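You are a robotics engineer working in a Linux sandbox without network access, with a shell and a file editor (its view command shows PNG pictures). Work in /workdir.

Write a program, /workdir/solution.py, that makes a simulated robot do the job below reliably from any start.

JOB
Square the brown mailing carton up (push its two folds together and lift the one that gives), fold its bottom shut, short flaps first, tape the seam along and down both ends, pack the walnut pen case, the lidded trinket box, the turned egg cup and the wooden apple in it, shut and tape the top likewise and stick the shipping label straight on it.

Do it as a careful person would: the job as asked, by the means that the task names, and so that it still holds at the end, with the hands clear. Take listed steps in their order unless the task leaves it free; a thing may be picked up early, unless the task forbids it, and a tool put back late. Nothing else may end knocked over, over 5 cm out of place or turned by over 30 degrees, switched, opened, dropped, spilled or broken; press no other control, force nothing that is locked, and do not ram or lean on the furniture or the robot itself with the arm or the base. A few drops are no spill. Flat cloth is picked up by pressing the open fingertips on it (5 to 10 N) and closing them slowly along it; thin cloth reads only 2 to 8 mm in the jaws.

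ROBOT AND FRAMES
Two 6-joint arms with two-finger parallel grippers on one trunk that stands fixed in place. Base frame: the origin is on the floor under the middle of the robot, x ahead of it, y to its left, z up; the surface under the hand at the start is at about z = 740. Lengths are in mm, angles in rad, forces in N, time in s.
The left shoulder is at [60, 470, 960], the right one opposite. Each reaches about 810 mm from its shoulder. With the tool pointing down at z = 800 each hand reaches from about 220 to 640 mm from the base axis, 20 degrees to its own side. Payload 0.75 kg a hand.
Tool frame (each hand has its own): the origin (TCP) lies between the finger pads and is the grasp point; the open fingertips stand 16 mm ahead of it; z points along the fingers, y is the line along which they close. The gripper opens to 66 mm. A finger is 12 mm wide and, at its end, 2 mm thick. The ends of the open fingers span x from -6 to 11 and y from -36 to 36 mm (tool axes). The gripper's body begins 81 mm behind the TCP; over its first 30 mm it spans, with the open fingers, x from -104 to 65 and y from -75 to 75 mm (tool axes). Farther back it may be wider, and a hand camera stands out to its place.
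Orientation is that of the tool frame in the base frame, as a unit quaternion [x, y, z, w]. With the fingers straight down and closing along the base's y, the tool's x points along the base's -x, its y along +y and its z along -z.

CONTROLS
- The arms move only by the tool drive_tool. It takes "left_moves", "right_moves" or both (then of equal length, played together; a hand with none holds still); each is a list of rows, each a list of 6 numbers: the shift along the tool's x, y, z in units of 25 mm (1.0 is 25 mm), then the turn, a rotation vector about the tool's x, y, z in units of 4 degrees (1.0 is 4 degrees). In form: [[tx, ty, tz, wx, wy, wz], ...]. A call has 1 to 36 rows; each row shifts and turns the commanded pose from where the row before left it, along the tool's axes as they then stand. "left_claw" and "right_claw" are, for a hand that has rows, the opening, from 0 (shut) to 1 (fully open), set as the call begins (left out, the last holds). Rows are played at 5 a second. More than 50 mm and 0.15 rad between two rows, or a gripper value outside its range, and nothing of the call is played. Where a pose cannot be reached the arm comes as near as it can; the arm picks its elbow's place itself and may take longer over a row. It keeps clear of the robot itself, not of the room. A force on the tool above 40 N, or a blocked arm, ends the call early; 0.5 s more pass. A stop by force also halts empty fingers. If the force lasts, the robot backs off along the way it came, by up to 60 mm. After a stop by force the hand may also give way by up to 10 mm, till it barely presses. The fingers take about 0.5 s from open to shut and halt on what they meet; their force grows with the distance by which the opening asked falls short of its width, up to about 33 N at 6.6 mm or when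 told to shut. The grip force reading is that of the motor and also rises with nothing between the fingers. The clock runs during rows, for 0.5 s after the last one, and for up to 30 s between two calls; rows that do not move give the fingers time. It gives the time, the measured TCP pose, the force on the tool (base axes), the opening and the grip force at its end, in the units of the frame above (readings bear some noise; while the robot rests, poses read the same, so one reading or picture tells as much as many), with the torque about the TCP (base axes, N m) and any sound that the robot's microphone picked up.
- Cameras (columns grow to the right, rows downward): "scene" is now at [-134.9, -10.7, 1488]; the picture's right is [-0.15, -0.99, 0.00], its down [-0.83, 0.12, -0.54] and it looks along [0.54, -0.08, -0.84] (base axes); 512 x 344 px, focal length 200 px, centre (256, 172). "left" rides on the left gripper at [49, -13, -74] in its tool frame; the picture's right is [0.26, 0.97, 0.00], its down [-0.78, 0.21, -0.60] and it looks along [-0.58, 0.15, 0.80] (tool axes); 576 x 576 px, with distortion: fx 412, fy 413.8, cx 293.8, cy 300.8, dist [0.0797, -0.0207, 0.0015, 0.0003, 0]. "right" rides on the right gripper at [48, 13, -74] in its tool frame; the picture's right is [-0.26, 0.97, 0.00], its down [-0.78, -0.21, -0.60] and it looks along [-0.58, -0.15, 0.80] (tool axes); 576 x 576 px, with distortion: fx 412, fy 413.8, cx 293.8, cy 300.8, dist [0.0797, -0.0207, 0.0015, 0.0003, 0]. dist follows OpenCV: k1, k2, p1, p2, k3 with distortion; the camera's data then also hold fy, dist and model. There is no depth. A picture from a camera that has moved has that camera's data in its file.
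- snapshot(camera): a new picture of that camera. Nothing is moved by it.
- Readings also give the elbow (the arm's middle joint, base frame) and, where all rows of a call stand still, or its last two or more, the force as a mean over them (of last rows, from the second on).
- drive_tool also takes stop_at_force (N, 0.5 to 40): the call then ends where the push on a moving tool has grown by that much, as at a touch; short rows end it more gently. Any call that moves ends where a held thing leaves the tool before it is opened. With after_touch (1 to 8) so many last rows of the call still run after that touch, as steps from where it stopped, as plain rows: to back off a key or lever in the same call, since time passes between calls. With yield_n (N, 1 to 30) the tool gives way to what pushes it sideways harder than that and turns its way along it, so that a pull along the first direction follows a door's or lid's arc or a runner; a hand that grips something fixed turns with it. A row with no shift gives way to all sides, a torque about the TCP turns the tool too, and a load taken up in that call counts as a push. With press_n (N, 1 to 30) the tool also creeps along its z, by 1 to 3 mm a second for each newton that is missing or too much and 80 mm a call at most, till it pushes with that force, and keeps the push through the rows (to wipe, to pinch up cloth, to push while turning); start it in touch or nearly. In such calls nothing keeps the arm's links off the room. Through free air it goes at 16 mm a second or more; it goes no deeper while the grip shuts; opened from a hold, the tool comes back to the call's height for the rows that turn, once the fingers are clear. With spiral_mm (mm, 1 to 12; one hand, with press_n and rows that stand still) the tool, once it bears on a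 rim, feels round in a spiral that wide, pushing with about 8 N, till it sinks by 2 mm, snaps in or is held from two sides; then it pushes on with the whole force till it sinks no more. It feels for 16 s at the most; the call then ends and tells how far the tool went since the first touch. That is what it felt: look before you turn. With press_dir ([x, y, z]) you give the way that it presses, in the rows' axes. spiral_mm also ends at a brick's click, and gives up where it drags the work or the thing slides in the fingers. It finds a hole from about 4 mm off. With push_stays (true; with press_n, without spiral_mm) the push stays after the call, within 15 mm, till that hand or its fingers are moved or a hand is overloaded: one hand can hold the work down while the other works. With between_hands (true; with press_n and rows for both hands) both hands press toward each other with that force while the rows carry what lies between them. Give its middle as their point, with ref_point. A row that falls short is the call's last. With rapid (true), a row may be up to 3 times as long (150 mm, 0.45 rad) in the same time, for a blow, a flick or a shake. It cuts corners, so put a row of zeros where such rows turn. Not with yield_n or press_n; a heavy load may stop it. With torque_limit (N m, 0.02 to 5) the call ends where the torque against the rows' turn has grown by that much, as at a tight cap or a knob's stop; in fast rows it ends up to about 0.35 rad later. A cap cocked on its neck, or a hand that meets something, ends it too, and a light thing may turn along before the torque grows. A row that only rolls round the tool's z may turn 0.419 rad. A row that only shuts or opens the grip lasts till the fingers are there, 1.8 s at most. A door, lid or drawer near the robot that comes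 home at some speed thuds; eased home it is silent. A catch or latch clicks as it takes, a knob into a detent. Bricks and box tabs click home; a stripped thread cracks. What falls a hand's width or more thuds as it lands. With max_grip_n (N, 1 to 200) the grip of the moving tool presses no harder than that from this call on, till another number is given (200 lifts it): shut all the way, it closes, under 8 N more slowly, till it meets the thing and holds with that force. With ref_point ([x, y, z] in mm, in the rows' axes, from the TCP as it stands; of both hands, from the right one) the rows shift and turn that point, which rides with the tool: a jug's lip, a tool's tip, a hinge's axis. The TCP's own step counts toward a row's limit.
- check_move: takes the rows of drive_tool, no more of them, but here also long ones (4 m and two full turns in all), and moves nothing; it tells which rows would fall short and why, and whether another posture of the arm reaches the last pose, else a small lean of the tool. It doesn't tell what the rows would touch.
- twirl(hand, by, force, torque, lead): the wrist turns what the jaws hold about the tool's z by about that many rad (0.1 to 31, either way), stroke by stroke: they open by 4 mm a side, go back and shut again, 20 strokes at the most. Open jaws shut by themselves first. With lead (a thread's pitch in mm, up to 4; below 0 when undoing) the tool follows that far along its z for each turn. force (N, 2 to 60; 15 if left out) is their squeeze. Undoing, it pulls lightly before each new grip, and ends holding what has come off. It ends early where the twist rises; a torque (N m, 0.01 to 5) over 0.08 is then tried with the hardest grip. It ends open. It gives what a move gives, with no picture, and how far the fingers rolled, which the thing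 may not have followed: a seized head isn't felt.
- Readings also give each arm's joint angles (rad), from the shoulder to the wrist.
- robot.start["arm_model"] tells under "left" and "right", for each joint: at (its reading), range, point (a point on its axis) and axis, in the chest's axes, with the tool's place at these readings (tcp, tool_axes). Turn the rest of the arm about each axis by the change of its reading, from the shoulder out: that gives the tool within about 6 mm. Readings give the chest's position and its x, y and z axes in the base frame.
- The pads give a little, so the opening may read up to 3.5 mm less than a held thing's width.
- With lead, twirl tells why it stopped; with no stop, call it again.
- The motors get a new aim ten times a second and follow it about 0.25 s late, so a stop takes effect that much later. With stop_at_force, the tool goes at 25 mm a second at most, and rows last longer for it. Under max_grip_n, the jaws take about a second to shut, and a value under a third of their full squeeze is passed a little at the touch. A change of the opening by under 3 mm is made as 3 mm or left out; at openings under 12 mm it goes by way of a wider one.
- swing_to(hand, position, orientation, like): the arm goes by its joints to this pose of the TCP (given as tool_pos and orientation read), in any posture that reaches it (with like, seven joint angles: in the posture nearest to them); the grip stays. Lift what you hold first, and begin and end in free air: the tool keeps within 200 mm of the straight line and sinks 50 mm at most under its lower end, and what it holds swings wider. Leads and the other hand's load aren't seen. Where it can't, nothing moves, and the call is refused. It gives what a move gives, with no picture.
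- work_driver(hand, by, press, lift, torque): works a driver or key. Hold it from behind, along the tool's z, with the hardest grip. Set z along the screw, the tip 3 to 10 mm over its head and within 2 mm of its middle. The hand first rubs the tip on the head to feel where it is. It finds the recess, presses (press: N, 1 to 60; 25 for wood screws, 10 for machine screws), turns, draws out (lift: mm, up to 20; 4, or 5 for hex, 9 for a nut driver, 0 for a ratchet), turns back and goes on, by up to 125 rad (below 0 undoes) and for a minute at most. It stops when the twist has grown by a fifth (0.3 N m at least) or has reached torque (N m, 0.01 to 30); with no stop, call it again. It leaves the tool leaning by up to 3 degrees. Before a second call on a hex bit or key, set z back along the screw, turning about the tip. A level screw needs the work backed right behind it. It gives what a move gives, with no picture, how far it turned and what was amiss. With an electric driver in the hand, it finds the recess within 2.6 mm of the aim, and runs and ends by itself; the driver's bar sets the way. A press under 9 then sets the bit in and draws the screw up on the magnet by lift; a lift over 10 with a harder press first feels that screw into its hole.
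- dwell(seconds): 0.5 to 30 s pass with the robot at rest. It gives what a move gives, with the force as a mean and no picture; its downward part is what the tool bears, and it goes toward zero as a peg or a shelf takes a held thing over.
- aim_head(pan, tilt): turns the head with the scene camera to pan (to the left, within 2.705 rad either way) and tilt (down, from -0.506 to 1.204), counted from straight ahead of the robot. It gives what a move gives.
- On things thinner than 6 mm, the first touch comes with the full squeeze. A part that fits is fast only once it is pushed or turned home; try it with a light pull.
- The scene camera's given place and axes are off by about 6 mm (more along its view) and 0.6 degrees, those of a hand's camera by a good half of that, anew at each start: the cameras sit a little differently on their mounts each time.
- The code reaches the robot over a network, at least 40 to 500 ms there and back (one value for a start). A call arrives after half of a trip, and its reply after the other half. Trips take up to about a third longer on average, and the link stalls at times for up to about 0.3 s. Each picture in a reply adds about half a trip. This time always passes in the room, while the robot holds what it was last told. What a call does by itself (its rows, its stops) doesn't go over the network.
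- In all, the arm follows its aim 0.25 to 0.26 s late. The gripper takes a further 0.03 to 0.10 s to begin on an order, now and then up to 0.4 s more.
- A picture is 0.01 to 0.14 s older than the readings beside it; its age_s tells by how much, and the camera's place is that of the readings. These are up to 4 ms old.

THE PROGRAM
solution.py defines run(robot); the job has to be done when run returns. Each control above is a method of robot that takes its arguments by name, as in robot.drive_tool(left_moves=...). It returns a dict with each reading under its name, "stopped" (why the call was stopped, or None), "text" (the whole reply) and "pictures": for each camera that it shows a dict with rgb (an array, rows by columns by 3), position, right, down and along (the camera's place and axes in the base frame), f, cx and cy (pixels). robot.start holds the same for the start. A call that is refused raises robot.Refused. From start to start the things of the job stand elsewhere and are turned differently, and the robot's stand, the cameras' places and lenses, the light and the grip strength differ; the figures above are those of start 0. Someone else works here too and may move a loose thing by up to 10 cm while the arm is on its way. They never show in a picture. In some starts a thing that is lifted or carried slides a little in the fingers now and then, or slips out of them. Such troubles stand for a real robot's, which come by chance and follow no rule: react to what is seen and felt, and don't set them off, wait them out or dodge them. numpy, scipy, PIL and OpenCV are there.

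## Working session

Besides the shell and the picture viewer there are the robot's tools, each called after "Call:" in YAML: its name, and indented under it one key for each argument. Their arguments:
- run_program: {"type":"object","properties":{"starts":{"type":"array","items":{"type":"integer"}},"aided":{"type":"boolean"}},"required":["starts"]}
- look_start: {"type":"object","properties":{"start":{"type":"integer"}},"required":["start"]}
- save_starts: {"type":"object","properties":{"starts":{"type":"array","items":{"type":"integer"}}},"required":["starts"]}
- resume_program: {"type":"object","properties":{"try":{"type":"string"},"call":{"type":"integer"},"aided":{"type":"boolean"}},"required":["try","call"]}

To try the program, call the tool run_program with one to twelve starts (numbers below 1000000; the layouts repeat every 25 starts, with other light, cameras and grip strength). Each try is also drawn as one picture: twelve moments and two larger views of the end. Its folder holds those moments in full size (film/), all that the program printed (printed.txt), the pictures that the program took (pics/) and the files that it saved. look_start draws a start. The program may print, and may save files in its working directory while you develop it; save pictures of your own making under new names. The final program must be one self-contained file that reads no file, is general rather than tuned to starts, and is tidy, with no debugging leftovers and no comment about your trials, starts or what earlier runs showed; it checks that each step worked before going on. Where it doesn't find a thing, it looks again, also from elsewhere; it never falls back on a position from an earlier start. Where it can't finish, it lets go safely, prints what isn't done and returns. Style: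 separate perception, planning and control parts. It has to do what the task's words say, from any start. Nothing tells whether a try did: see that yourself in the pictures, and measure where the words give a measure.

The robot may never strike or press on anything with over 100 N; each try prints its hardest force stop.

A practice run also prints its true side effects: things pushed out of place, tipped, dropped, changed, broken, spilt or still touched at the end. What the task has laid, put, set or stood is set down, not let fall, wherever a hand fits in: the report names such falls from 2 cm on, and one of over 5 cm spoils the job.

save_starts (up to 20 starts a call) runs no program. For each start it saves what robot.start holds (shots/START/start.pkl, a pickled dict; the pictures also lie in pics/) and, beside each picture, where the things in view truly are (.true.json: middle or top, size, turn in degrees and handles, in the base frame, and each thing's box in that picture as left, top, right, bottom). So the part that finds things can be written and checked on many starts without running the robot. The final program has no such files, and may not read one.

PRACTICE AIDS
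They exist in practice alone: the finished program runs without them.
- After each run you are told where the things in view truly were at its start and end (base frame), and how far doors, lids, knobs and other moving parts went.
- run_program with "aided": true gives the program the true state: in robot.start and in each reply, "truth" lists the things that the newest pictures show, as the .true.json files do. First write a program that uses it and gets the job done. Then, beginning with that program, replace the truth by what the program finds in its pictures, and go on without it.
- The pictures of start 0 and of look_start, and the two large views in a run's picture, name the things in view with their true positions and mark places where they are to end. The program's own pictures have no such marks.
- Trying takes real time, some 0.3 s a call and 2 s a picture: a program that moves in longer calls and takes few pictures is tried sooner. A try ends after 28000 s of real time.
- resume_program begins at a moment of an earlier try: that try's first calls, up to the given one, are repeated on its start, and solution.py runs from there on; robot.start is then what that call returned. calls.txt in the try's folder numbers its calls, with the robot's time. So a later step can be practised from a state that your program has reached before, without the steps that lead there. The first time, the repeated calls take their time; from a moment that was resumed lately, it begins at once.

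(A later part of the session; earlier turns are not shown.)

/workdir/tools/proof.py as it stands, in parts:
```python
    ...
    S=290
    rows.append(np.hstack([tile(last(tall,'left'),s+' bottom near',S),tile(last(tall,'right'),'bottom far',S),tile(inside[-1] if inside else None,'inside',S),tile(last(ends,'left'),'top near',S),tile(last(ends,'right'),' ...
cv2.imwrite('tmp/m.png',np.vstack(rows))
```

Call:
run_program:
  starts: [310,311,312,313,314,315,316,317,318,319,320,321]
  aided: false

```text
start 310: the program ran to its end; ended at 2336 s after 1180 calls; force stops 0; side effects: none; picture: runs/105_start310/film.png
truly, at the start (base frame, mm): walnut pen case middle [657.0, -160.0, 753.0], turned -100.0 degrees; brown mailing carton inside top [329.0, -156.0, 813.0], turned -80.0 degrees; lidded trinket box middle [325.0, 135.0, 761.0], turned -115.0 degrees; turned egg cup middle [635.0, 125.0, 761.0], turned -127.0 degrees; wooden apple middle [493.0, 60.0, 760.0], turned 128.0 degrees; shipping label middle [589.0, 12.0, 815.0], turned -98.0 degrees; brown mailing carton back wall middle [397.0, -287.0, 751.0], turned to 178.0 degrees (shut 90.0, open 0.0); brown mailing carton back top flap middle [482.0, -272.0, 751.0], turned to 0.0 degrees (shut 90.0, open 0.0); brown mailing carton left wall middle [368.0, -114.0, 748.0], turned to 2.0 degrees (shut 90.0, open 0.0); brown mailing carton back bottom flap middle [312.0, -301.0, 751.0], turned to 0.0 degrees (shut 90.0, open 0.0); brown mailing carton front top flap middle [459.0, -134.0, 742.0], turned to 0.0 degrees (shut 90.0, open 0.0); brown mailing carton front bottom flap middle [288.0, -163.0, 742.0], turned to 0.0 degrees (shut 90.0, open 0.0); brown mailing carton left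 top flap middle [449.0, -100.0, 748.0], turned to 0.0 degrees (shut 90.0, open 0.0); brown mailing carton left bottom flap middle [286.0, -128.0, 748.0], turned to 0.0 degrees (shut 90.0, open 0.0); label feeder middle [622.0, 8.0, 777.0], turned -98.0 degrees; red tape gun middle [454.0, -483.0, 769.0], turned 19.0 degrees
truly, at the end (base frame, mm): brown mailing carton middle [435.0, -37.0, 792.0], turned -48.0 degrees; shipping label middle [407.0, -63.0, 845.0], turned -138.0 degrees; red tape gun middle [459.0, -481.0, 769.0], turned 21.0 degrees
truly, parts that move: brown mailing carton back wall turns from 90 (shut) to 0 (open) degrees: 178 at the start, 45 to 178 on the way, 89.8 at the end; brown mailing carton back top flap turns from 90 (shut) to 0 (open) degrees: 0 at the start, -121.4 to 90.3 on the way, 90.2 at the end; brown mailing carton left wall turns from 90 (shut) to 0 (open) degrees: 2 at the start, 2 to 135 on the way, 90.2 at the end; brown mailing carton back bottom flap turns from 90 (shut) to 0 (open) degrees: 0 at the start, 0 to 90.3 on the way, 90 at the end; brown mailing carton front top flap turns from 90 (shut) to 0 (open) degrees: 0 at the start, -116 to 90.3 on the way, 90.2 at the end; brown mailing carton front bottom flap turns from 90 (shut) to 0 (open) degrees: 0 at the start, 0 to 90.3 on the way, 90 at the end; brown mailing carton left top flap turns from 90 (shut) to 0 (open) degrees: 0 at the start, 0 to 92.4 on the way, 89.9 at the end; brown mailing carton left bottom flap turns from 90 (shut) to 0 (open) degrees: 0 at the start, 0 to 94.5 on the way, 89.7 at the end
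Trouble with the step 'pack the trinket box': the trinket box has been moved.
Trouble with the step 'pack the trinket box': a move was stopped (stopped in row 1 (right hand): the held thing left the tool; the commanded pose is now the measured one).
Trouble with the step 'tape the top': a move was stopped (stopped in row 32 (right hand): the held thing left the tool; the commanded pose is now the measured one).
The carton is packed, taped and labelled.

start 311: the program ran to its end; ended at 1896 s after 1096 calls; force stops 0; side effects: none; picture: runs/105_start311/film.png
truly, at the start (base frame, mm): brown mailing carton middle [410.0, -292.0, 742.0], turned -71.0 degrees; walnut pen case middle [630.0, -247.0, 753.0], turned -169.0 degrees; brown mailing carton inside top [368.0, -306.0, 813.0], turned -71.0 degrees; lidded trinket box middle [427.0, -101.0, 761.0], turned -133.0 degrees; turned egg cup middle [299.0, -24.0, 761.0], turned 43.0 degrees; wooden apple middle [432.0, 25.0, 760.0], turned -91.0 degrees; shipping label middle [574.0, -9.0, 815.0], turned -86.0 degrees; brown mailing carton back bottom flap middle [375.0, -452.0, 751.0], turned to 0.0 degrees (shut 90.0, open 0.0); brown mailing carton back wall middle [457.0, -423.0, 751.0], turned to 178.0 degrees (shut 90.0, open 0.0); brown mailing carton front bottom flap middle [329.0, -320.0, 742.0], turned to 0.0 degrees (shut 90.0, open 0.0); brown mailing carton left bottom flap middle [321.0, -286.0, 748.0], turned to 0.0 degrees (shut 90.0, open 0.0); brown mailing carton left wall middle [398.0, -258.0, 748.0], turned to 2.0 degrees (shut 90.0, open 0.0); brown mailing carton back top flap middle [538.0, -395.0, 751.0], turned to 0.0 degrees (shut 90.0, open 0.0);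 brown mailing carton front top flap middle [492.0, -263.0, 742.0], turned to 0.0 degrees (shut 90.0, open 0.0); brown mailing carton left top flap middle [476.0, -231.0, 748.0], turned to 0.0 degrees (shut 90.0, open 0.0); red tape gun middle [482.0, -658.0, 769.0], turned 11.0 degrees
truly, at the end (base frame, mm): brown mailing carton middle [436.0, -33.0, 792.0], turned -48.0 degrees; shipping label middle [408.0, -59.0, 845.0], turned -138.0 degrees
truly, parts that move: brown mailing carton back bottom flap turns from 90 (shut) to 0 (open) degrees: 0 at the start, -1 to 90.3 on the way, 90 at the end; brown mailing carton back wall turns from 90 (shut) to 0 (open) degrees: 178 at the start, 45 to 178 on the way, 89.8 at the end; brown mailing carton front bottom flap turns from 90 (shut) to 0 (open) degrees: 0 at the start, -1.3 to 90.3 on the way, 90 at the end; brown mailing carton left bottom flap turns from 90 (shut) to 0 (open) degrees: 0 at the start, 0 to 94 on the way, 89.7 at the end; brown mailing carton left wall turns from 90 (shut) to 0 (open) degrees: 2 at the start, 2 to 135 on the way, 90.2 at the end; brown mailing carton back top flap turns from 90 (shut) to 0 (open) degrees: 0 at the start, -119.3 to 90.3 on the way, 90.2 at the end; brown mailing carton front top flap turns from 90 (shut) to 0 (open) degrees: 0 at the start, -106.6 to 90.3 on the way, 90.2 at the end; brown mailing carton left top flap turns from 90 (shut) to 0 (open) degrees: 0 at the start, 0 to 93.2 on the way, 89.9 at the end
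Trouble with the step 'make room': the apple has been moved.
The carton is packed, taped and labelled.

start 312: the program ran to its end; ended at 1801 s after 1061 calls; force stops 0; side effects: none; picture: runs/105_start312/film.png
truly, at the start (base frame, mm): brown mailing carton middle [403.0, -99.0, 742.0], turned -71.0 degrees; walnut pen case middle [649.0, -178.0, 753.0], turned -72.0 degrees; brown mailing carton inside top [361.0, -113.0, 813.0], turned -71.0 degrees; lidded trinket box middle [563.0, 93.0, 761.0], turned -29.0 degrees; turned egg cup middle [373.0, 65.0, 761.0], turned -85.0 degrees; wooden apple middle [326.0, 157.0, 760.0], turned 24.0 degrees; shipping label middle [669.0, 130.0, 815.0], turned -74.0 degrees; brown mailing carton back bottom flap middle [366.0, -259.0, 751.0], turned to 0.0 degrees (shut 90.0, open 0.0); brown mailing carton back wall middle [448.0, -232.0, 751.0], turned to 178.0 degrees (shut 90.0, open 0.0); brown mailing carton front bottom flap middle [321.0, -126.0, 742.0], turned to 0.0 degrees (shut 90.0, open 0.0); brown mailing carton left bottom flap middle [314.0, -92.0, 748.0], turned to 0.0 degrees (shut 90.0, open 0.0); brown mailing carton left wall middle [392.0, -66.0, 748.0], turned to 2.0 degrees (shut 90.0, open 0.0); brown mailing carton back top flap middle [530.0, -204.0, 751.0], turned to 0.0 degrees (shut 90.0, open 0.0); brown mailing carton front top flap middle [485.0, -72.0, 742.0], turned to 0.0 degrees (shut 90.0, open 0.0); brown mailing carton left top flap middle [470.0, -40.0, 748.0], turned to 0.0 degrees (shut 90.0, open 0.0); red tape gun middle [552.0, -476.0, 769.0], turned 0.0 degrees
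truly, at the end (base frame, mm): brown mailing carton middle [437.0, -24.0, 792.0], turned -47.0 degrees; shipping label middle [411.0, -51.0, 845.0], turned -136.0 degrees
truly, parts that move: brown mailing carton back bottom flap turns from 90 (shut) to 0 (open) degrees: 0 at the start, -0.9 to 90.3 on the way, 90.1 at the end; brown mailing carton back wall turns from 90 (shut) to 0 (open) degrees: 178 at the start, 45 to 178 on the way, 90.1 at the end; brown mailing carton front bottom flap turns from 90 (shut) to 0 (open) degrees: 0 at the start, -1.4 to 90.3 on the way, 90 at the end; brown mailing carton left bottom flap turns from 90 (shut) to 0 (open) degrees: 0 at the start, 0 to 92.7 on the way, 89.8 at the end; brown mailing carton left wall turns from 90 (shut) to 0 (open) degrees: 2 at the start, 2 to 135 on the way, 89.9 at the end; brown mailing carton back top flap turns from 90 (shut) to 0 (open) degrees: 0 at the start, -121.5 to 90.3 on the way, 90.2 at the end; brown mailing carton front top flap turns from 90 (shut) to 0 (open) degrees: 0 at the start, -115.7 to 90.3 on the way, 90.2 at the end; brown mailing carton left top flap turns from 90 (shut) to 0 (open) degrees: 0 at the start, 0 to 94.9 on the way, 89.9 at the end
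The carton is packed, taped and labelled.

start 313: the program ran to its end; ended at 2036 s after 1092 calls; force stops 0; side effects: none; picture: runs/105_start313/film.png
truly, at the start (base frame, mm): brown mailing carton middle [434.0, -127.0, 742.0], turned -94.0 degrees; walnut pen case middle [669.0, -128.0, 753.0], turned -63.0 degrees; brown mailing carton inside top [390.0, -124.0, 813.0], turned -94.0 degrees; lidded trinket box middle [380.0, 60.0, 761.0], turned 75.0 degrees; turned egg cup middle [386.0, 141.0, 761.0], turned 141.0 degrees; wooden apple middle [456.0, 30.0, 760.0], turned -93.0 degrees; shipping label middle [593.0, 45.0, 815.0], turned -66.0 degrees; brown mailing carton back bottom flap middle [338.0, -261.0, 751.0], turned to 0.0 degrees (shut 90.0, open 0.0); brown mailing carton back wall middle [424.0, -267.0, 751.0], turned to 178.0 degrees (shut 90.0, open 0.0); brown mailing carton front bottom flap middle [348.0, -121.0, 742.0], turned to 0.0 degrees (shut 90.0, open 0.0); brown mailing carton left bottom flap middle [354.0, -87.0, 748.0], turned to 0.0 degrees (shut 90.0, open 0.0); brown mailing carton left wall middle [437.0, -92.0, 748.0], turned to 2.0 degrees (shut 90.0, open 0.0); brown mailing carton back top flap middle [511.0, -273.0, 751.0], turned to 0.0 degrees (shut 90.0, open 0.0); brown mailing carton front top flap middle [520.0, -134.0, 742.0], turned to 0.0 degrees (shut 90.0, open 0.0); brown mailing carton left top flap middle [519.0, -98.0, 748.0], turned to 0.0 degrees (shut 90.0, open 0.0); red tape gun middle [470.0, -467.0, 769.0], turned 10.0 degrees
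truly, at the end (base frame, mm): brown mailing carton middle [440.0, -36.0, 792.0], turned -49.0 degrees; shipping label middle [412.0, -57.0, 845.0], turned -137.0 degrees
truly, parts that move: brown mailing carton back bottom flap turns from 90 (shut) to 0 (open) degrees: 0 at the start, -1 to 90.3 on the way, 90.1 at the end; brown mailing carton back wall turns from 90 (shut) to 0 (open) degrees: 178 at the start, 45 to 178 on the way, 89.9 at the end; brown mailing carton front bottom flap turns from 90 (shut) to 0 (open) degrees: 0 at the start, -1.9 to 90.3 on the way, 90 at the end; brown mailing carton left bottom flap turns from 90 (shut) to 0 (open) degrees: 0 at the start, -0.1 to 92.8 on the way, 89.7 at the end; brown mailing carton left wall turns from 90 (shut) to 0 (open) degrees: 2 at the start, 2 to 135 on the way, 90.1 at the end; brown mailing carton back top flap turns from 90 (shut) to 0 (open) degrees: 0 at the start, -123.8 to 90.3 on the way, 90.2 at the end; brown mailing carton front top flap turns from 90 (shut) to 0 (open) degrees: 0 at the start, -115.8 to 90.3 on the way, 90.2 at the end; brown mailing carton left top flap turns from 90 (shut) to 0 (open) degrees: 0 at the start, 0 to 94.2 on the way, 89.9 at the end
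The carton is packed, taped and labelled.

start 314: the program ran to its end; ended at 2062 s after 1150 calls; force stops 0; side effects: none; picture: runs/105_start314/film.png
truly, at the start (base frame, mm): brown mailing carton middle [407.0, -147.0, 742.0], turned -93.0 degrees; walnut pen case middle [646.0, -175.0, 753.0], turned -80.0 degrees; brown mailing carton inside top [362.0, -144.0, 813.0], turned -93.0 degrees; lidded trinket box middle [582.0, -11.0, 761.0], turned -37.0 degrees; turned egg cup middle [354.0, 24.0, 761.0], turned -161.0 degrees; wooden apple middle [545.0, 83.0, 760.0], turned -143.0 degrees; shipping label middle [666.0, 105.0, 815.0], turned -94.0 degrees; brown mailing carton left bottom flap middle [327.0, -107.0, 748.0], turned to 0.0 degrees (shut 90.0, open 0.0); brown mailing carton front bottom flap middle [321.0, -142.0, 742.0], turned to 0.0 degrees (shut 90.0, open 0.0); brown mailing carton back bottom flap middle [312.0, -281.0, 751.0], turned to 0.0 degrees (shut 90.0, open 0.0); brown mailing carton left wall middle [409.0, -112.0, 748.0], turned to 2.0 degrees (shut 90.0, open 0.0); brown mailing carton back wall middle [398.0, -287.0, 751.0], turned to 178.0 degrees (shut 90.0, open 0.0); brown mailing carton left top flap middle [491.0, -117.0, 748.0], turned to 0.0 degrees (shut 90.0, open 0.0); label feeder middle [699.0, 103.0, 777.0], turned -94.0 degrees; brown mailing carton front top flap middle [493.0, -152.0, 742.0], turned to 0.0 degrees (shut 90.0, open 0.0); brown mailing carton back top flap middle [485.0, -292.0, 751.0], turned to 0.0 degrees (shut 90.0, open 0.0)
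truly, at the end (base frame, mm): brown mailing carton middle [432.0, -27.0, 792.0], turned -45.0 degrees; shipping label middle [402.0, -57.0, 845.0], turned -135.0 degrees
truly, parts that move: brown mailing carton left bottom flap turns from 90 (shut) to 0 (open) degrees: 0 at the start, 0 to 92.6 on the way, 89.7 at the end; brown mailing carton front bottom flap turns from 90 (shut) to 0 (open) degrees: 0 at the start, -1.4 to 90.4 on the way, 90 at the end; brown mailing carton back bottom flap turns from 90 (shut) to 0 (open) degrees: 0 at the start, -1.4 to 90.3 on the way, 90 at the end; brown mailing carton left wall turns from 90 (shut) to 0 (open) degrees: 2 at the start, 2 to 135 on the way, 90.3 at the end; brown mailing carton back wall turns from 90 (shut) to 0 (open) degrees: 178 at the start, 45 to 178 on the way, 89.7 at the end; brown mailing carton left top flap turns from 90 (shut) to 0 (open) degrees: 0 at the start, 0 to 94 on the way, 89.9 at the end; brown mailing carton front top flap turns from 90 (shut) to 0 (open) degrees: 0 at the start, -115.5 to 90.3 on the way, 90.3 at the end; brown mailing carton back top flap turns from 90 (shut) to 0 (open) degrees: 0 at the start, -123 to 90.3 on the way, 90.2 at the end
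Trouble with the step 'tape the bottom': it found no way there; nothing moved.
The carton is packed, taped and labelled.

start 315: the program ran to its end; ended at 2070 s after 1219 calls; force stops 0; side effects: none; picture: runs/105_start315/film.png
truly, at the start (base frame, mm): brown mailing carton middle [389.0, -119.0, 742.0], turned -100.0 degrees; walnut pen case middle [632.0, -67.0, 753.0], turned 45.0 degrees; brown mailing carton inside top [345.0, -112.0, 813.0], turned -100.0 degrees; lidded trinket box middle [305.0, 83.0, 761.0], turned -91.0 degrees; turned egg cup middle [392.0, 207.0, 761.0], turned 84.0 degrees; wooden apple middle [407.0, 108.0, 760.0], turned -54.0 degrees; shipping label middle [584.0, 159.0, 815.0], turned -98.0 degrees; brown mailing carton left bottom flap middle [314.0, -71.0, 748.0], turned to 0.0 degrees (shut 90.0, open 0.0); brown mailing carton front bottom flap middle [304.0, -105.0, 742.0], turned to 0.0 degrees (shut 90.0, open 0.0); brown mailing carton left wall middle [395.0, -84.0, 748.0], turned to 2.0 degrees (shut 90.0, open 0.0); brown mailing carton back bottom flap middle [280.0, -242.0, 751.0], turned to 0.0 degrees (shut 90.0, open 0.0); brown mailing carton back wall middle [365.0, -257.0, 751.0], turned to 178.0 degrees (shut 90.0, open 0.0); brown mailing carton left top flap middle [476.0, -98.0, 748.0], turned to 0.0 degrees (shut 90.0, open 0.0); brown mailing carton front top flap middle [474.0, -134.0, 742.0], turned to 0.0 degrees (shut 90.0, open 0.0); brown mailing carton back top flap middle [451.0, -272.0, 751.0], turned to 0.0 degrees (shut 90.0, open 0.0); label feeder middle [616.0, 154.0, 777.0], turned -98.0 degrees
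truly, at the end (base frame, mm): brown mailing carton middle [437.0, -32.0, 792.0], turned -48.0 degrees; shipping label middle [410.0, -58.0, 845.0], turned -138.0 degrees
truly, parts that move: brown mailing carton left bottom flap turns from 90 (shut) to 0 (open) degrees: 0 at the start, 0 to 92.7 on the way, 89.7 at the end; brown mailing carton front bottom flap turns from 90 (shut) to 0 (open) degrees: 0 at the start, -1.5 to 90.3 on the way, 90 at the end; brown mailing carton left wall turns from 90 (shut) to 0 (open) degrees: 2 at the start, 2 to 135 on the way, 90.1 at the end; brown mailing carton back bottom flap turns from 90 (shut) to 0 (open) degrees: 0 at the start, -1.2 to 90.3 on the way, 90 at the end; brown mailing carton back wall turns from 90 (shut) to 0 (open) degrees: 178 at the start, 45 to 178 on the way, 89.9 at the end; brown mailing carton left top flap turns from 90 (shut) to 0 (open) degrees: 0 at the start, 0 to 93.2 on the way, 89.9 at the end; brown mailing carton front top flap turns from 90 (shut) to 0 (open) degrees: 0 at the start, -118 to 90.3 on the way, 90.2 at the end; brown mailing carton back top flap turns from 90 (shut) to 0 (open) degrees: 0 at the start, -120.6 to 90.3 on the way, 90.2 at the end
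Trouble with the step 'make room': the egg cup has been moved.
Trouble with the step 'spread the flaps': a hand is held up.
Trouble with the step 'tape the top': a move was stopped (stopped in row 11 (right hand): the held thing left the tool; the commanded pose is now the measured one).
The carton is packed, taped and labelled.

start 316: the program ran to its end; ended at 1774 s after 1080 calls; force stops 0; side effects: none; picture: runs/105_start316/film.png
truly, at the start (base frame, mm): brown mailing carton middle [405.0, -250.0, 742.0], turned -90.0 degrees; walnut pen case middle [620.0, -185.0, 753.0], turned 36.0 degrees; brown mailing carton inside top [360.0, -250.0, 813.0], turned -90.0 degrees; lidded trinket box middle [301.0, -90.0, 761.0], turned 109.0 degrees; turned egg cup middle [335.0, 2.0, 761.0], turned -83.0 degrees; wooden apple middle [488.0, -67.0, 760.0], turned -130.0 degrees; shipping label middle [598.0, -20.0, 815.0], turned -90.0 degrees; brown mailing carton back wall middle [405.0, -390.0, 751.0], turned to 178.0 degrees (shut 90.0, open 0.0); brown mailing carton back bottom flap middle [319.0, -390.0, 751.0], turned to 0.0 degrees (shut 90.0, open 0.0); brown mailing carton back top flap middle [491.0, -390.0, 751.0], turned to 0.0 degrees (shut 90.0, open 0.0); red tape gun middle [434.0, -626.0, 769.0], turned 10.0 degrees; brown mailing carton front bottom flap middle [319.0, -250.0, 742.0], turned to 0.0 degrees (shut 90.0, open 0.0); brown mailing carton front top flap middle [491.0, -250.0, 742.0], turned to 0.0 degrees (shut 90.0, open 0.0); brown mailing carton left wall middle [405.0, -215.0, 748.0], turned to 2.0 degrees (shut 90.0, open 0.0); brown mailing carton left bottom flap middle [322.0, -215.0, 748.0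], turned to 0.0 degrees (shut 90.0, open 0.0); brown mailing carton left top flap middle [487.0, -215.0, 748.0], turned to 0.0 degrees (shut 90.0, open 0.0)
truly, at the end (base frame, mm): brown mailing carton middle [427.0, -23.0, 792.0], turned -47.0 degrees; shipping label middle [405.0, -45.0, 845.0], turned -136.0 degrees
truly, parts that move: brown mailing carton back wall turns from 90 (shut) to 0 (open) degrees: 178 at the start, 45 to 178 on the way, 90.1 at the end; brown mailing carton back bottom flap turns from 90 (shut) to 0 (open) degrees: 0 at the start, -2.3 to 90.3 on the way, 90.1 at the end; brown mailing carton back top flap turns from 90 (shut) to 0 (open) degrees: 0 at the start, -120.1 to 90.3 on the way, 90.2 at the end; brown mailing carton front bottom flap turns from 90 (shut) to 0 (open) degrees: 0 at the start, -2.9 to 90.4 on the way, 90 at the end; brown mailing carton front top flap turns from 90 (shut) to 0 (open) degrees: 0 at the start, -119.1 to 90.3 on the way, 90.2 at the end; brown mailing carton left wall turns from 90 (shut) to 0 (open) degrees: 2 at the start, 2 to 135 on the way, 89.9 at the end; brown mailing carton left bottom flap turns from 90 (shut) to 0 (open) degrees: 0 at the start, 0 to 95.3 on the way, 89.7 at the end; brown mailing carton left top flap turns from 90 (shut) to 0 (open) degrees: 0 at the start, 0 to 94.9 on the way, 89.9 at the end
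Trouble with the step 'tape the bottom': the tape gun has slid in the fingers.
The carton is packed, taped and labelled.

start 317: the program ran to its end; ended at 1712 s after 996 calls; force stops 0; side effects: none; picture: runs/105_start317/film.png
truly, at the start (base frame, mm): brown mailing carton middle [425.0, -132.0, 742.0], turned -93.0 degrees; walnut pen case middle [590.0, -140.0, 753.0], turned 91.0 degrees; brown mailing carton inside top [380.0, -129.0, 813.0], turned -93.0 degrees; lidded trinket box middle [410.0, 57.0, 761.0], turned -61.0 degrees; turned egg cup middle [675.0, -163.0, 761.0], turned -79.0 degrees; wooden apple middle [311.0, 50.0, 760.0], turned -69.0 degrees; shipping label middle [618.0, 109.0, 815.0], turned -107.0 degrees; brown mailing carton back bottom flap middle [330.0, -266.0, 751.0], turned to 0.0 degrees (shut 90.0, open 0.0); brown mailing carton back wall middle [416.0, -272.0, 751.0], turned to 178.0 degrees (shut 90.0, open 0.0); brown mailing carton back top flap middle [502.0, -277.0, 751.0], turned to 0.0 degrees (shut 90.0, open 0.0); brown mailing carton front bottom flap middle [339.0, -127.0, 742.0], turned to 0.0 degrees (shut 90.0, open 0.0); brown mailing carton left bottom flap middle [345.0, -92.0, 748.0], turned to 0.0 degrees (shut 90.0, open 0.0); brown mailing carton left wall middle [427.0, -97.0, 748.0], turned to 2.0 degrees (shut 90.0, open 0.0); brown mailing carton front top flap middle [511.0, -137.0, 742.0], turned to 0.0 degrees (shut 90.0, open 0.0); brown mailing carton left top flap middle [509.0, -102.0, 748.0], turned to 0.0 degrees (shut 90.0, open 0.0); label feeder middle [649.0, 99.0, 777.0], turned -107.0 degrees
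truly, at the end (base frame, mm): brown mailing carton middle [437.0, -39.0, 792.0], turned -49.0 degrees; shipping label middle [411.0, -66.0, 845.0], turned -139.0 degrees
truly, parts that move: brown mailing carton back bottom flap turns from 90 (shut) to 0 (open) degrees: 0 at the start, -1.3 to 90.3 on the way, 90.1 at the end; brown mailing carton back wall turns from 90 (shut) to 0 (open) degrees: 178 at the start, 45 to 178 on the way, 90.2 at the end; brown mailing carton back top flap turns from 90 (shut) to 0 (open) degrees: 0 at the start, -120.8 to 90.3 on the way, 90.2 at the end; brown mailing carton front bottom flap turns from 90 (shut) to 0 (open) degrees: 0 at the start, -0.9 to 90.3 on the way, 90 at the end; brown mailing carton left bottom flap turns from 90 (shut) to 0 (open) degrees: 0 at the start, -0.1 to 91.9 on the way, 89.7 at the end; brown mailing carton left wall turns from 90 (shut) to 0 (open) degrees: 2 at the start, 2 to 135 on the way, 89.8 at the end; brown mailing carton front top flap turns from 90 (shut) to 0 (open) degrees: 0 at the start, -116.5 to 90.3 on the way, 90.2 at the end; brown mailing carton left top flap turns from 90 (shut) to 0 (open) degrees: 0 at the start, 0 to 94.2 on the way, 89.9 at the end
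The carton is packed, taped and labelled.

start 318: the program ran to its end; ended at 1858 s after 1052 calls; force stops 0; side effects: none; picture: runs/105_start318/film.png
truly, at the start (base frame, mm): brown mailing carton middle [371.0, -154.0, 742.0], turned -108.0 degrees; walnut pen case middle [578.0, 9.0, 753.0], turned 63.0 degrees; brown mailing carton inside top [329.0, -140.0, 813.0], turned -108.0 degrees; lidded trinket box middle [295.0, 116.0, 761.0], turned 170.0 degrees; turned egg cup middle [403.0, 114.0, 761.0], turned 11.0 degrees; wooden apple middle [284.0, 212.0, 760.0], turned -164.0 degrees; shipping label middle [487.0, 170.0, 815.0], turned -96.0 degrees; brown mailing carton back wall middle [327.0, -287.0, 751.0], turned to 178.0 degrees (shut 90.0, open 0.0); brown mailing carton left wall middle [383.0, -121.0, 748.0], turned to 2.0 degrees (shut 90.0, open 0.0); brown mailing carton front top flap middle [453.0, -181.0, 742.0], turned to 0.0 degrees (shut 90.0, open 0.0); brown mailing carton back top flap middle [409.0, -314.0, 751.0], turned to 0.0 degrees (shut 90.0, open 0.0); brown mailing carton left top flap middle [461.0, -147.0, 748.0], turned to 0.0 degrees (shut 90.0, open 0.0); brown mailing carton front bottom flap middle [290.0, -127.0, 742.0], turned to 0.0 degrees (shut 90.0, open 0.0); brown mailing carton back bottom flap middle [245.0, -259.0, 751.0], turned to 0.0 degrees (shut 90.0, open 0.0); brown mailing carton left bottom flap middle [304.0, -95.0, 748.0], turned to 0.0 degrees (shut 90.0, open 0.0); label feeder middle [520.0, 167.0, 777.0], turned -96.0 degrees
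truly, at the end (base frame, mm): brown mailing carton middle [430.0, -24.0, 792.0], turned -47.0 degrees; shipping label middle [405.0, -50.0, 845.0], turned -137.0 degrees; red tape gun middle [411.0, -479.0, 769.0], turned 10.0 degrees
truly, parts that move: brown mailing carton back wall turns from 90 (shut) to 0 (open) degrees: 178 at the start, 45 to 178 on the way, 90.2 at the end; brown mailing carton left wall turns from 90 (shut) to 0 (open) degrees: 2 at the start, 2 to 135 on the way, 89.8 at the end; brown mailing carton front top flap turns from 90 (shut) to 0 (open) degrees: 0 at the start, -117.8 to 90.3 on the way, 90.3 at the end; brown mailing carton back top flap turns from 90 (shut) to 0 (open) degrees: 0 at the start, -121.8 to 90.3 on the way, 90.2 at the end; brown mailing carton left top flap turns from 90 (shut) to 0 (open) degrees: 0 at the start, 0 to 95.1 on the way, 89.9 at the end; brown mailing carton front bottom flap turns from 90 (shut) to 0 (open) degrees: 0 at the start, -2.3 to 90.3 on the way, 89.9 at the end; brown mailing carton back bottom flap turns from 90 (shut) to 0 (open) degrees: 0 at the start, -1.5 to 90.3 on the way, 90.1 at the end; brown mailing carton left bottom flap turns from 90 (shut) to 0 (open) degrees: 0 at the start, 0 to 97.5 on the way, 89.8 at the end
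Trouble with the step 'make room': a hand is held up.
The carton is packed, taped and labelled.

start 319: the program ran to its end; ended at 1808 s after 1065 calls; force stops 0; side effects: none; picture: runs/105_start319/film.png
truly, at the start (base frame, mm): brown mailing carton middle [468.0, -26.0, 742.0], turned -82.0 degrees; walnut pen case middle [675.0, -151.0, 753.0], turned -90.0 degrees; brown mailing carton inside top [424.0, -32.0, 813.0], turned -82.0 degrees; lidded trinket box middle [318.0, 168.0, 761.0], turned 63.0 degrees; turned egg cup middle [423.0, 127.0, 761.0], turned -4.0 degrees; wooden apple middle [432.0, 204.0, 760.0], turned -64.0 degrees; shipping label middle [649.0, 173.0, 815.0], turned -88.0 degrees; brown mailing carton front bottom flap middle [383.0, -38.0, 742.0], turned to 0.0 degrees (shut 90.0, open 0.0); brown mailing carton left bottom flap middle [382.0, -3.0, 748.0], turned to 0.0 degrees (shut 90.0, open 0.0); brown mailing carton back bottom flap middle [401.0, -177.0, 751.0], turned to 0.0 degrees (shut 90.0, open 0.0); brown mailing carton left wall middle [464.0, 8.0, 748.0], turned to 2.0 degrees (shut 90.0, open 0.0); brown mailing carton back wall middle [487.0, -165.0, 751.0], turned to 178.0 degrees (shut 90.0, open 0.0); brown mailing carton left top flap middle [545.0, 19.0, 748.0], turned to 0.0 degrees (shut 90.0, open 0.0); brown mailing carton front top flap middle [554.0, -15.0, 742.0], turned to 0.0 degrees (shut 90.0, open 0.0); brown mailing carton back top flap middle [573.0, -154.0, 751.0], turned to 0.0 degrees (shut 90.0, open 0.0)
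truly, at the end (base frame, mm): brown mailing carton middle [441.0, -32.0, 792.0], turned -47.0 degrees; shipping label middle [416.0, -58.0, 845.0], turned -136.0 degrees
truly, parts that move: brown mailing carton front bottom flap turns from 90 (shut) to 0 (open) degrees: 0 at the start, -0.8 to 90.4 on the way, 90 at the end; brown mailing carton left bottom flap turns from 90 (shut) to 0 (open) degrees: 0 at the start, 0 to 93.6 on the way, 89.7 at the end; brown mailing carton back bottom flap turns from 90 (shut) to 0 (open) degrees: 0 at the start, -0.3 to 90.3 on the way, 90.1 at the end; brown mailing carton left wall turns from 90 (shut) to 0 (open) degrees: 2 at the start, 2 to 135 on the way, 90 at the end; brown mailing carton back wall turns from 90 (shut) to 0 (open) degrees: 178 at the start, 45 to 178 on the way, 90 at the end; brown mailing carton left top flap turns from 90 (shut) to 0 (open) degrees: 0 at the start, 0 to 95.2 on the way, 89.9 at the end; brown mailing carton front top flap turns from 90 (shut) to 0 (open) degrees: 0 at the start, -115.8 to 90.3 on the way, 90.2 at the end; brown mailing carton back top flap turns from 90 (shut) to 0 (open) degrees: 0 at the start, -121.7 to 90.3 on the way, 90.2 at the end
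The carton is packed, taped and labelled.

start 320: the program ran to its end; ended at 1773 s after 980 calls; force stops 0; side effects: none; picture: runs/105_start320/film.png
truly, at the start (base frame, mm): brown mailing carton middle [405.0, -150.0, 742.0], turned -90.0 degrees; walnut pen case middle [635.0, -234.0, 753.0], turned 50.0 degrees; brown mailing carton inside top [360.0, -150.0, 813.0], turned -90.0 degrees; lidded trinket box middle [581.0, -46.0, 761.0], turned -99.0 degrees; turned egg cup middle [515.0, 40.0, 761.0], turned 63.0 degrees; wooden apple middle [346.0, 152.0, 760.0], turned 65.0 degrees; shipping label middle [598.0, 80.0, 815.0], turned -90.0 degrees; brown mailing carton left wall middle [405.0, -115.0, 748.0], turned to 2.0 degrees (shut 90.0, open 0.0); brown mailing carton front bottom flap middle [319.0, -150.0, 742.0], turned to 0.0 degrees (shut 90.0, open 0.0); brown mailing carton left bottom flap middle [323.0, -115.0, 748.0], turned to 0.0 degrees (shut 90.0, open 0.0); brown mailing carton back wall middle [405.0, -290.0, 751.0], turned to 178.0 degrees (shut 90.0, open 0.0); brown mailing carton back bottom flap middle [319.0, -290.0, 751.0], turned to 0.0 degrees (shut 90.0, open 0.0); brown mailing carton front top flap middle [491.0, -150.0, 742.0], turned to 0.0 degrees (shut 90.0, open 0.0); brown mailing carton left top flap middle [487.0, -115.0, 748.0], turned to 0.0 degrees (shut 90.0, open 0.0); brown mailing carton back top flap middle [491.0, -290.0, 751.0], turned to 0.0 degrees (shut 90.0, open 0.0); red tape gun middle [434.0, -526.0, 769.0], turned 10.0 degrees
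truly, at the end (base frame, mm): brown mailing carton middle [440.0, -35.0, 792.0], turned -49.0 degrees; shipping label middle [413.0, -59.0, 845.0], turned -139.0 degrees; red tape gun middle [438.0, -534.0, 769.0], turned 9.0 degrees
truly, parts that move: brown mailing carton left wall turns from 90 (shut) to 0 (open) degrees: 2 at the start, 2 to 135 on the way, 90 at the end; brown mailing carton front bottom flap turns from 90 (shut) to 0 (open) degrees: 0 at the start, -1.4 to 90.3 on the way, 90 at the end; brown mailing carton left bottom flap turns from 90 (shut) to 0 (open) degrees: 0 at the start, 0 to 94.3 on the way, 89.7 at the end; brown mailing carton back wall turns from 90 (shut) to 0 (open) degrees: 178 at the start, 45 to 178 on the way, 90 at the end; brown mailing carton back bottom flap turns from 90 (shut) to 0 (open) degrees: 0 at the start, -1.2 to 90.3 on the way, 90 at the end; brown mailing carton front top flap turns from 90 (shut) to 0 (open) degrees: 0 at the start, -116.2 to 90.3 on the way, 90.2 at the end; brown mailing carton left top flap turns from 90 (shut) to 0 (open) degrees: 0 at the start, 0 to 97 on the way, 89.9 at the end; brown mailing carton back top flap turns from 90 (shut) to 0 (open) degrees: 0 at the start, -120.1 to 90.3 on the way, 90.2 at the end
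Trouble with the step 'make room': the egg cup has been moved.
The carton is packed, taped and labelled.

start 321: the program ran to its end; ended at 1671 s after 993 calls; force stops 0; side effects: none; picture: runs/105_start321/film.png
truly, at the start (base frame, mm): brown mailing carton middle [389.0, -126.0, 742.0], turned -97.0 degrees; walnut pen case middle [647.0, -152.0, 753.0], turned 98.0 degrees; brown mailing carton inside top [345.0, -120.0, 813.0], turned -97.0 degrees; lidded trinket box middle [571.0, -29.0, 761.0], turned 96.0 degrees; turned egg cup middle [447.0, 32.0, 761.0], turned 132.0 degrees; wooden apple middle [311.0, 122.0, 760.0], turned -156.0 degrees; shipping label middle [643.0, 98.0, 815.0], turned -105.0 degrees; brown mailing carton back top flap middle [457.0, -275.0, 751.0], turned to 0.0 degrees (shut 90.0, open 0.0); brown mailing carton back wall middle [371.0, -264.0, 751.0], turned to 178.0 degrees (shut 90.0, open 0.0); red tape gun middle [522.0, -499.0, 769.0], turned 9.0 degrees; brown mailing carton back bottom flap middle [285.0, -253.0, 751.0], turned to 0.0 degrees (shut 90.0, open 0.0); brown mailing carton front top flap middle [474.0, -137.0, 742.0], turned to 0.0 degrees (shut 90.0, open 0.0); brown mailing carton left bottom flap middle [312.0, -80.0, 748.0], turned to 0.0 degrees (shut 90.0, open 0.0); brown mailing carton left wall middle [393.0, -91.0, 748.0], turned to 2.0 degrees (shut 90.0, open 0.0); brown mailing carton left top flap middle [475.0, -101.0, 748.0], turned to 0.0 degrees (shut 90.0, open 0.0); brown mailing carton front bottom flap middle [303.0, -115.0, 742.0], turned to 0.0 degrees (shut 90.0, open 0.0)
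truly, at the end (base frame, mm): brown mailing carton middle [433.0, -28.0, 792.0], turned -49.0 degrees; shipping label middle [406.0, -54.0, 845.0], turned -139.0 degrees
truly, parts that move: brown mailing carton back top flap turns from 90 (shut) to 0 (open) degrees: 0 at the start, -121.9 to 90.3 on the way, 90.2 at the end; brown mailing carton back wall turns from 90 (shut) to 0 (open) degrees: 178 at the start, 45 to 178 on the way, 90.3 at the end; brown mailing carton back bottom flap turns from 90 (shut) to 0 (open) degrees: 0 at the start, -0.6 to 90.3 on the way, 90.1 at the end; brown mailing carton front top flap turns from 90 (shut) to 0 (open) degrees: 0 at the start, -118.6 to 90.3 on the way, 90.2 at the end; brown mailing carton left bottom flap turns from 90 (shut) to 0 (open) degrees: 0 at the start, -0.4 to 95.5 on the way, 89.7 at the end; brown mailing carton left wall turns from 90 (shut) to 0 (open) degrees: 2 at the start, 2 to 135 on the way, 89.7 at the end; brown mailing carton left top flap turns from 90 (shut) to 0 (open) degrees: 0 at the start, 0 to 95 on the way, 89.9 at the end; brown mailing carton front bottom flap turns from 90 (shut) to 0 (open) degrees: 0 at the start, -1.6 to 90.3 on the way, 90 at the end
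The carton is packed, taped and labelled.
```

```bash
cd /workdir; sed -i "s/S=290/S=225/; s/'top far',S)\]/'top far',S),tile(top,'label',S)]/" tools/proof.py && python3 tools/proof.py 105_31{0,1,2,3,4,5} && cp tmp/m.png tmp/m1.png &&  python3 tools/proof.py 105_3{16,17,18,19,20,21} && cp tmp/m.png tmp/m2.png; grep -n "def rays" -B1 -A12 src/30_camera.py; grep -n "rays" solution.py
```

```text
310 [(539, 'l'), (543, 'r')] [(1157, 'l'), (1160, 'r')]
311 [(607, 'l'), (610, 'r')] [(1072, 'l'), (1075, 'r')]
312 [(569, 'l'), (573, 'r')] [(1031, 'l'), (1034, 'r')]
313 [(587, 'l'), (590, 'r')] [(1059, 'l'), (1064, 'r')]
314 [(684, 'l'), (687, 'r')] [(1127, 'l'), (1130, 'r')]
315 [(608, 'l'), (611, 'r')] [(1198, 'l'), (1201, 'r')]
316 [(592, 'l'), (595, 'r')] [(1049, 'l'), (1054, 'r')]
317 [(502, 'l'), (506, 'r')] [(966, 'l'), (969, 'r')]
318 [(555, 'l'), (558, 'r')] [(1033, 'l'), (1038, 'r')]
319 [(594, 'l'), (597, 'r')] [(1038, 'l'), (1041, 'r')]
320 [(512, 'l'), (515, 'r')] [(959, 'l'), (964, 'r')]
321 [(501, 'l'), (505, 'r')] [(966, 'l'), (971, 'r')]
74-
75:    def rays(self, pixels):
76-        pixels = np.asarray(pixels, float)
77-        flat = ((pixels - self.centre) / self.focal).reshape(-1, 1, 2)
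78-        xy = cv2.undistortPoints(flat, np.eye(3), self.dist).reshape(pixels.shape)
79-        return np.concatenate([xy, np.ones_like(xy[..., :1])], axis=-1) @ self.pose.R.T
80-
81-    def holds(self, pixels, margin=0):
82-        return np.all((pixels >= margin) & (pixels <= self.size - 1 - margin), axis=-1)
83-
84-    def sample(self, image, pixels):
85-        pixels = np.asarray(pixels, np.float32)
86-        grid = pixels.reshape(-1, 1, 2) if pixels.ndim == 2 else pixels
87-        values = cv2.remap(image, grid, None, cv2.INTER_LINEAR, borderMode=cv2.BORDER_REPLICATE)
489:    def rays(self, pixels):
505:        """The mask of the pixels that convex solids (arrays of points) cover."""
787:            rays = [points - view.pose.p for points in solids]
788:            shadows = [view.pose.p + ray * (z - view.pose.p[2]) / np.minimum(ray[:, 2:], -1) for ray in rays]
```

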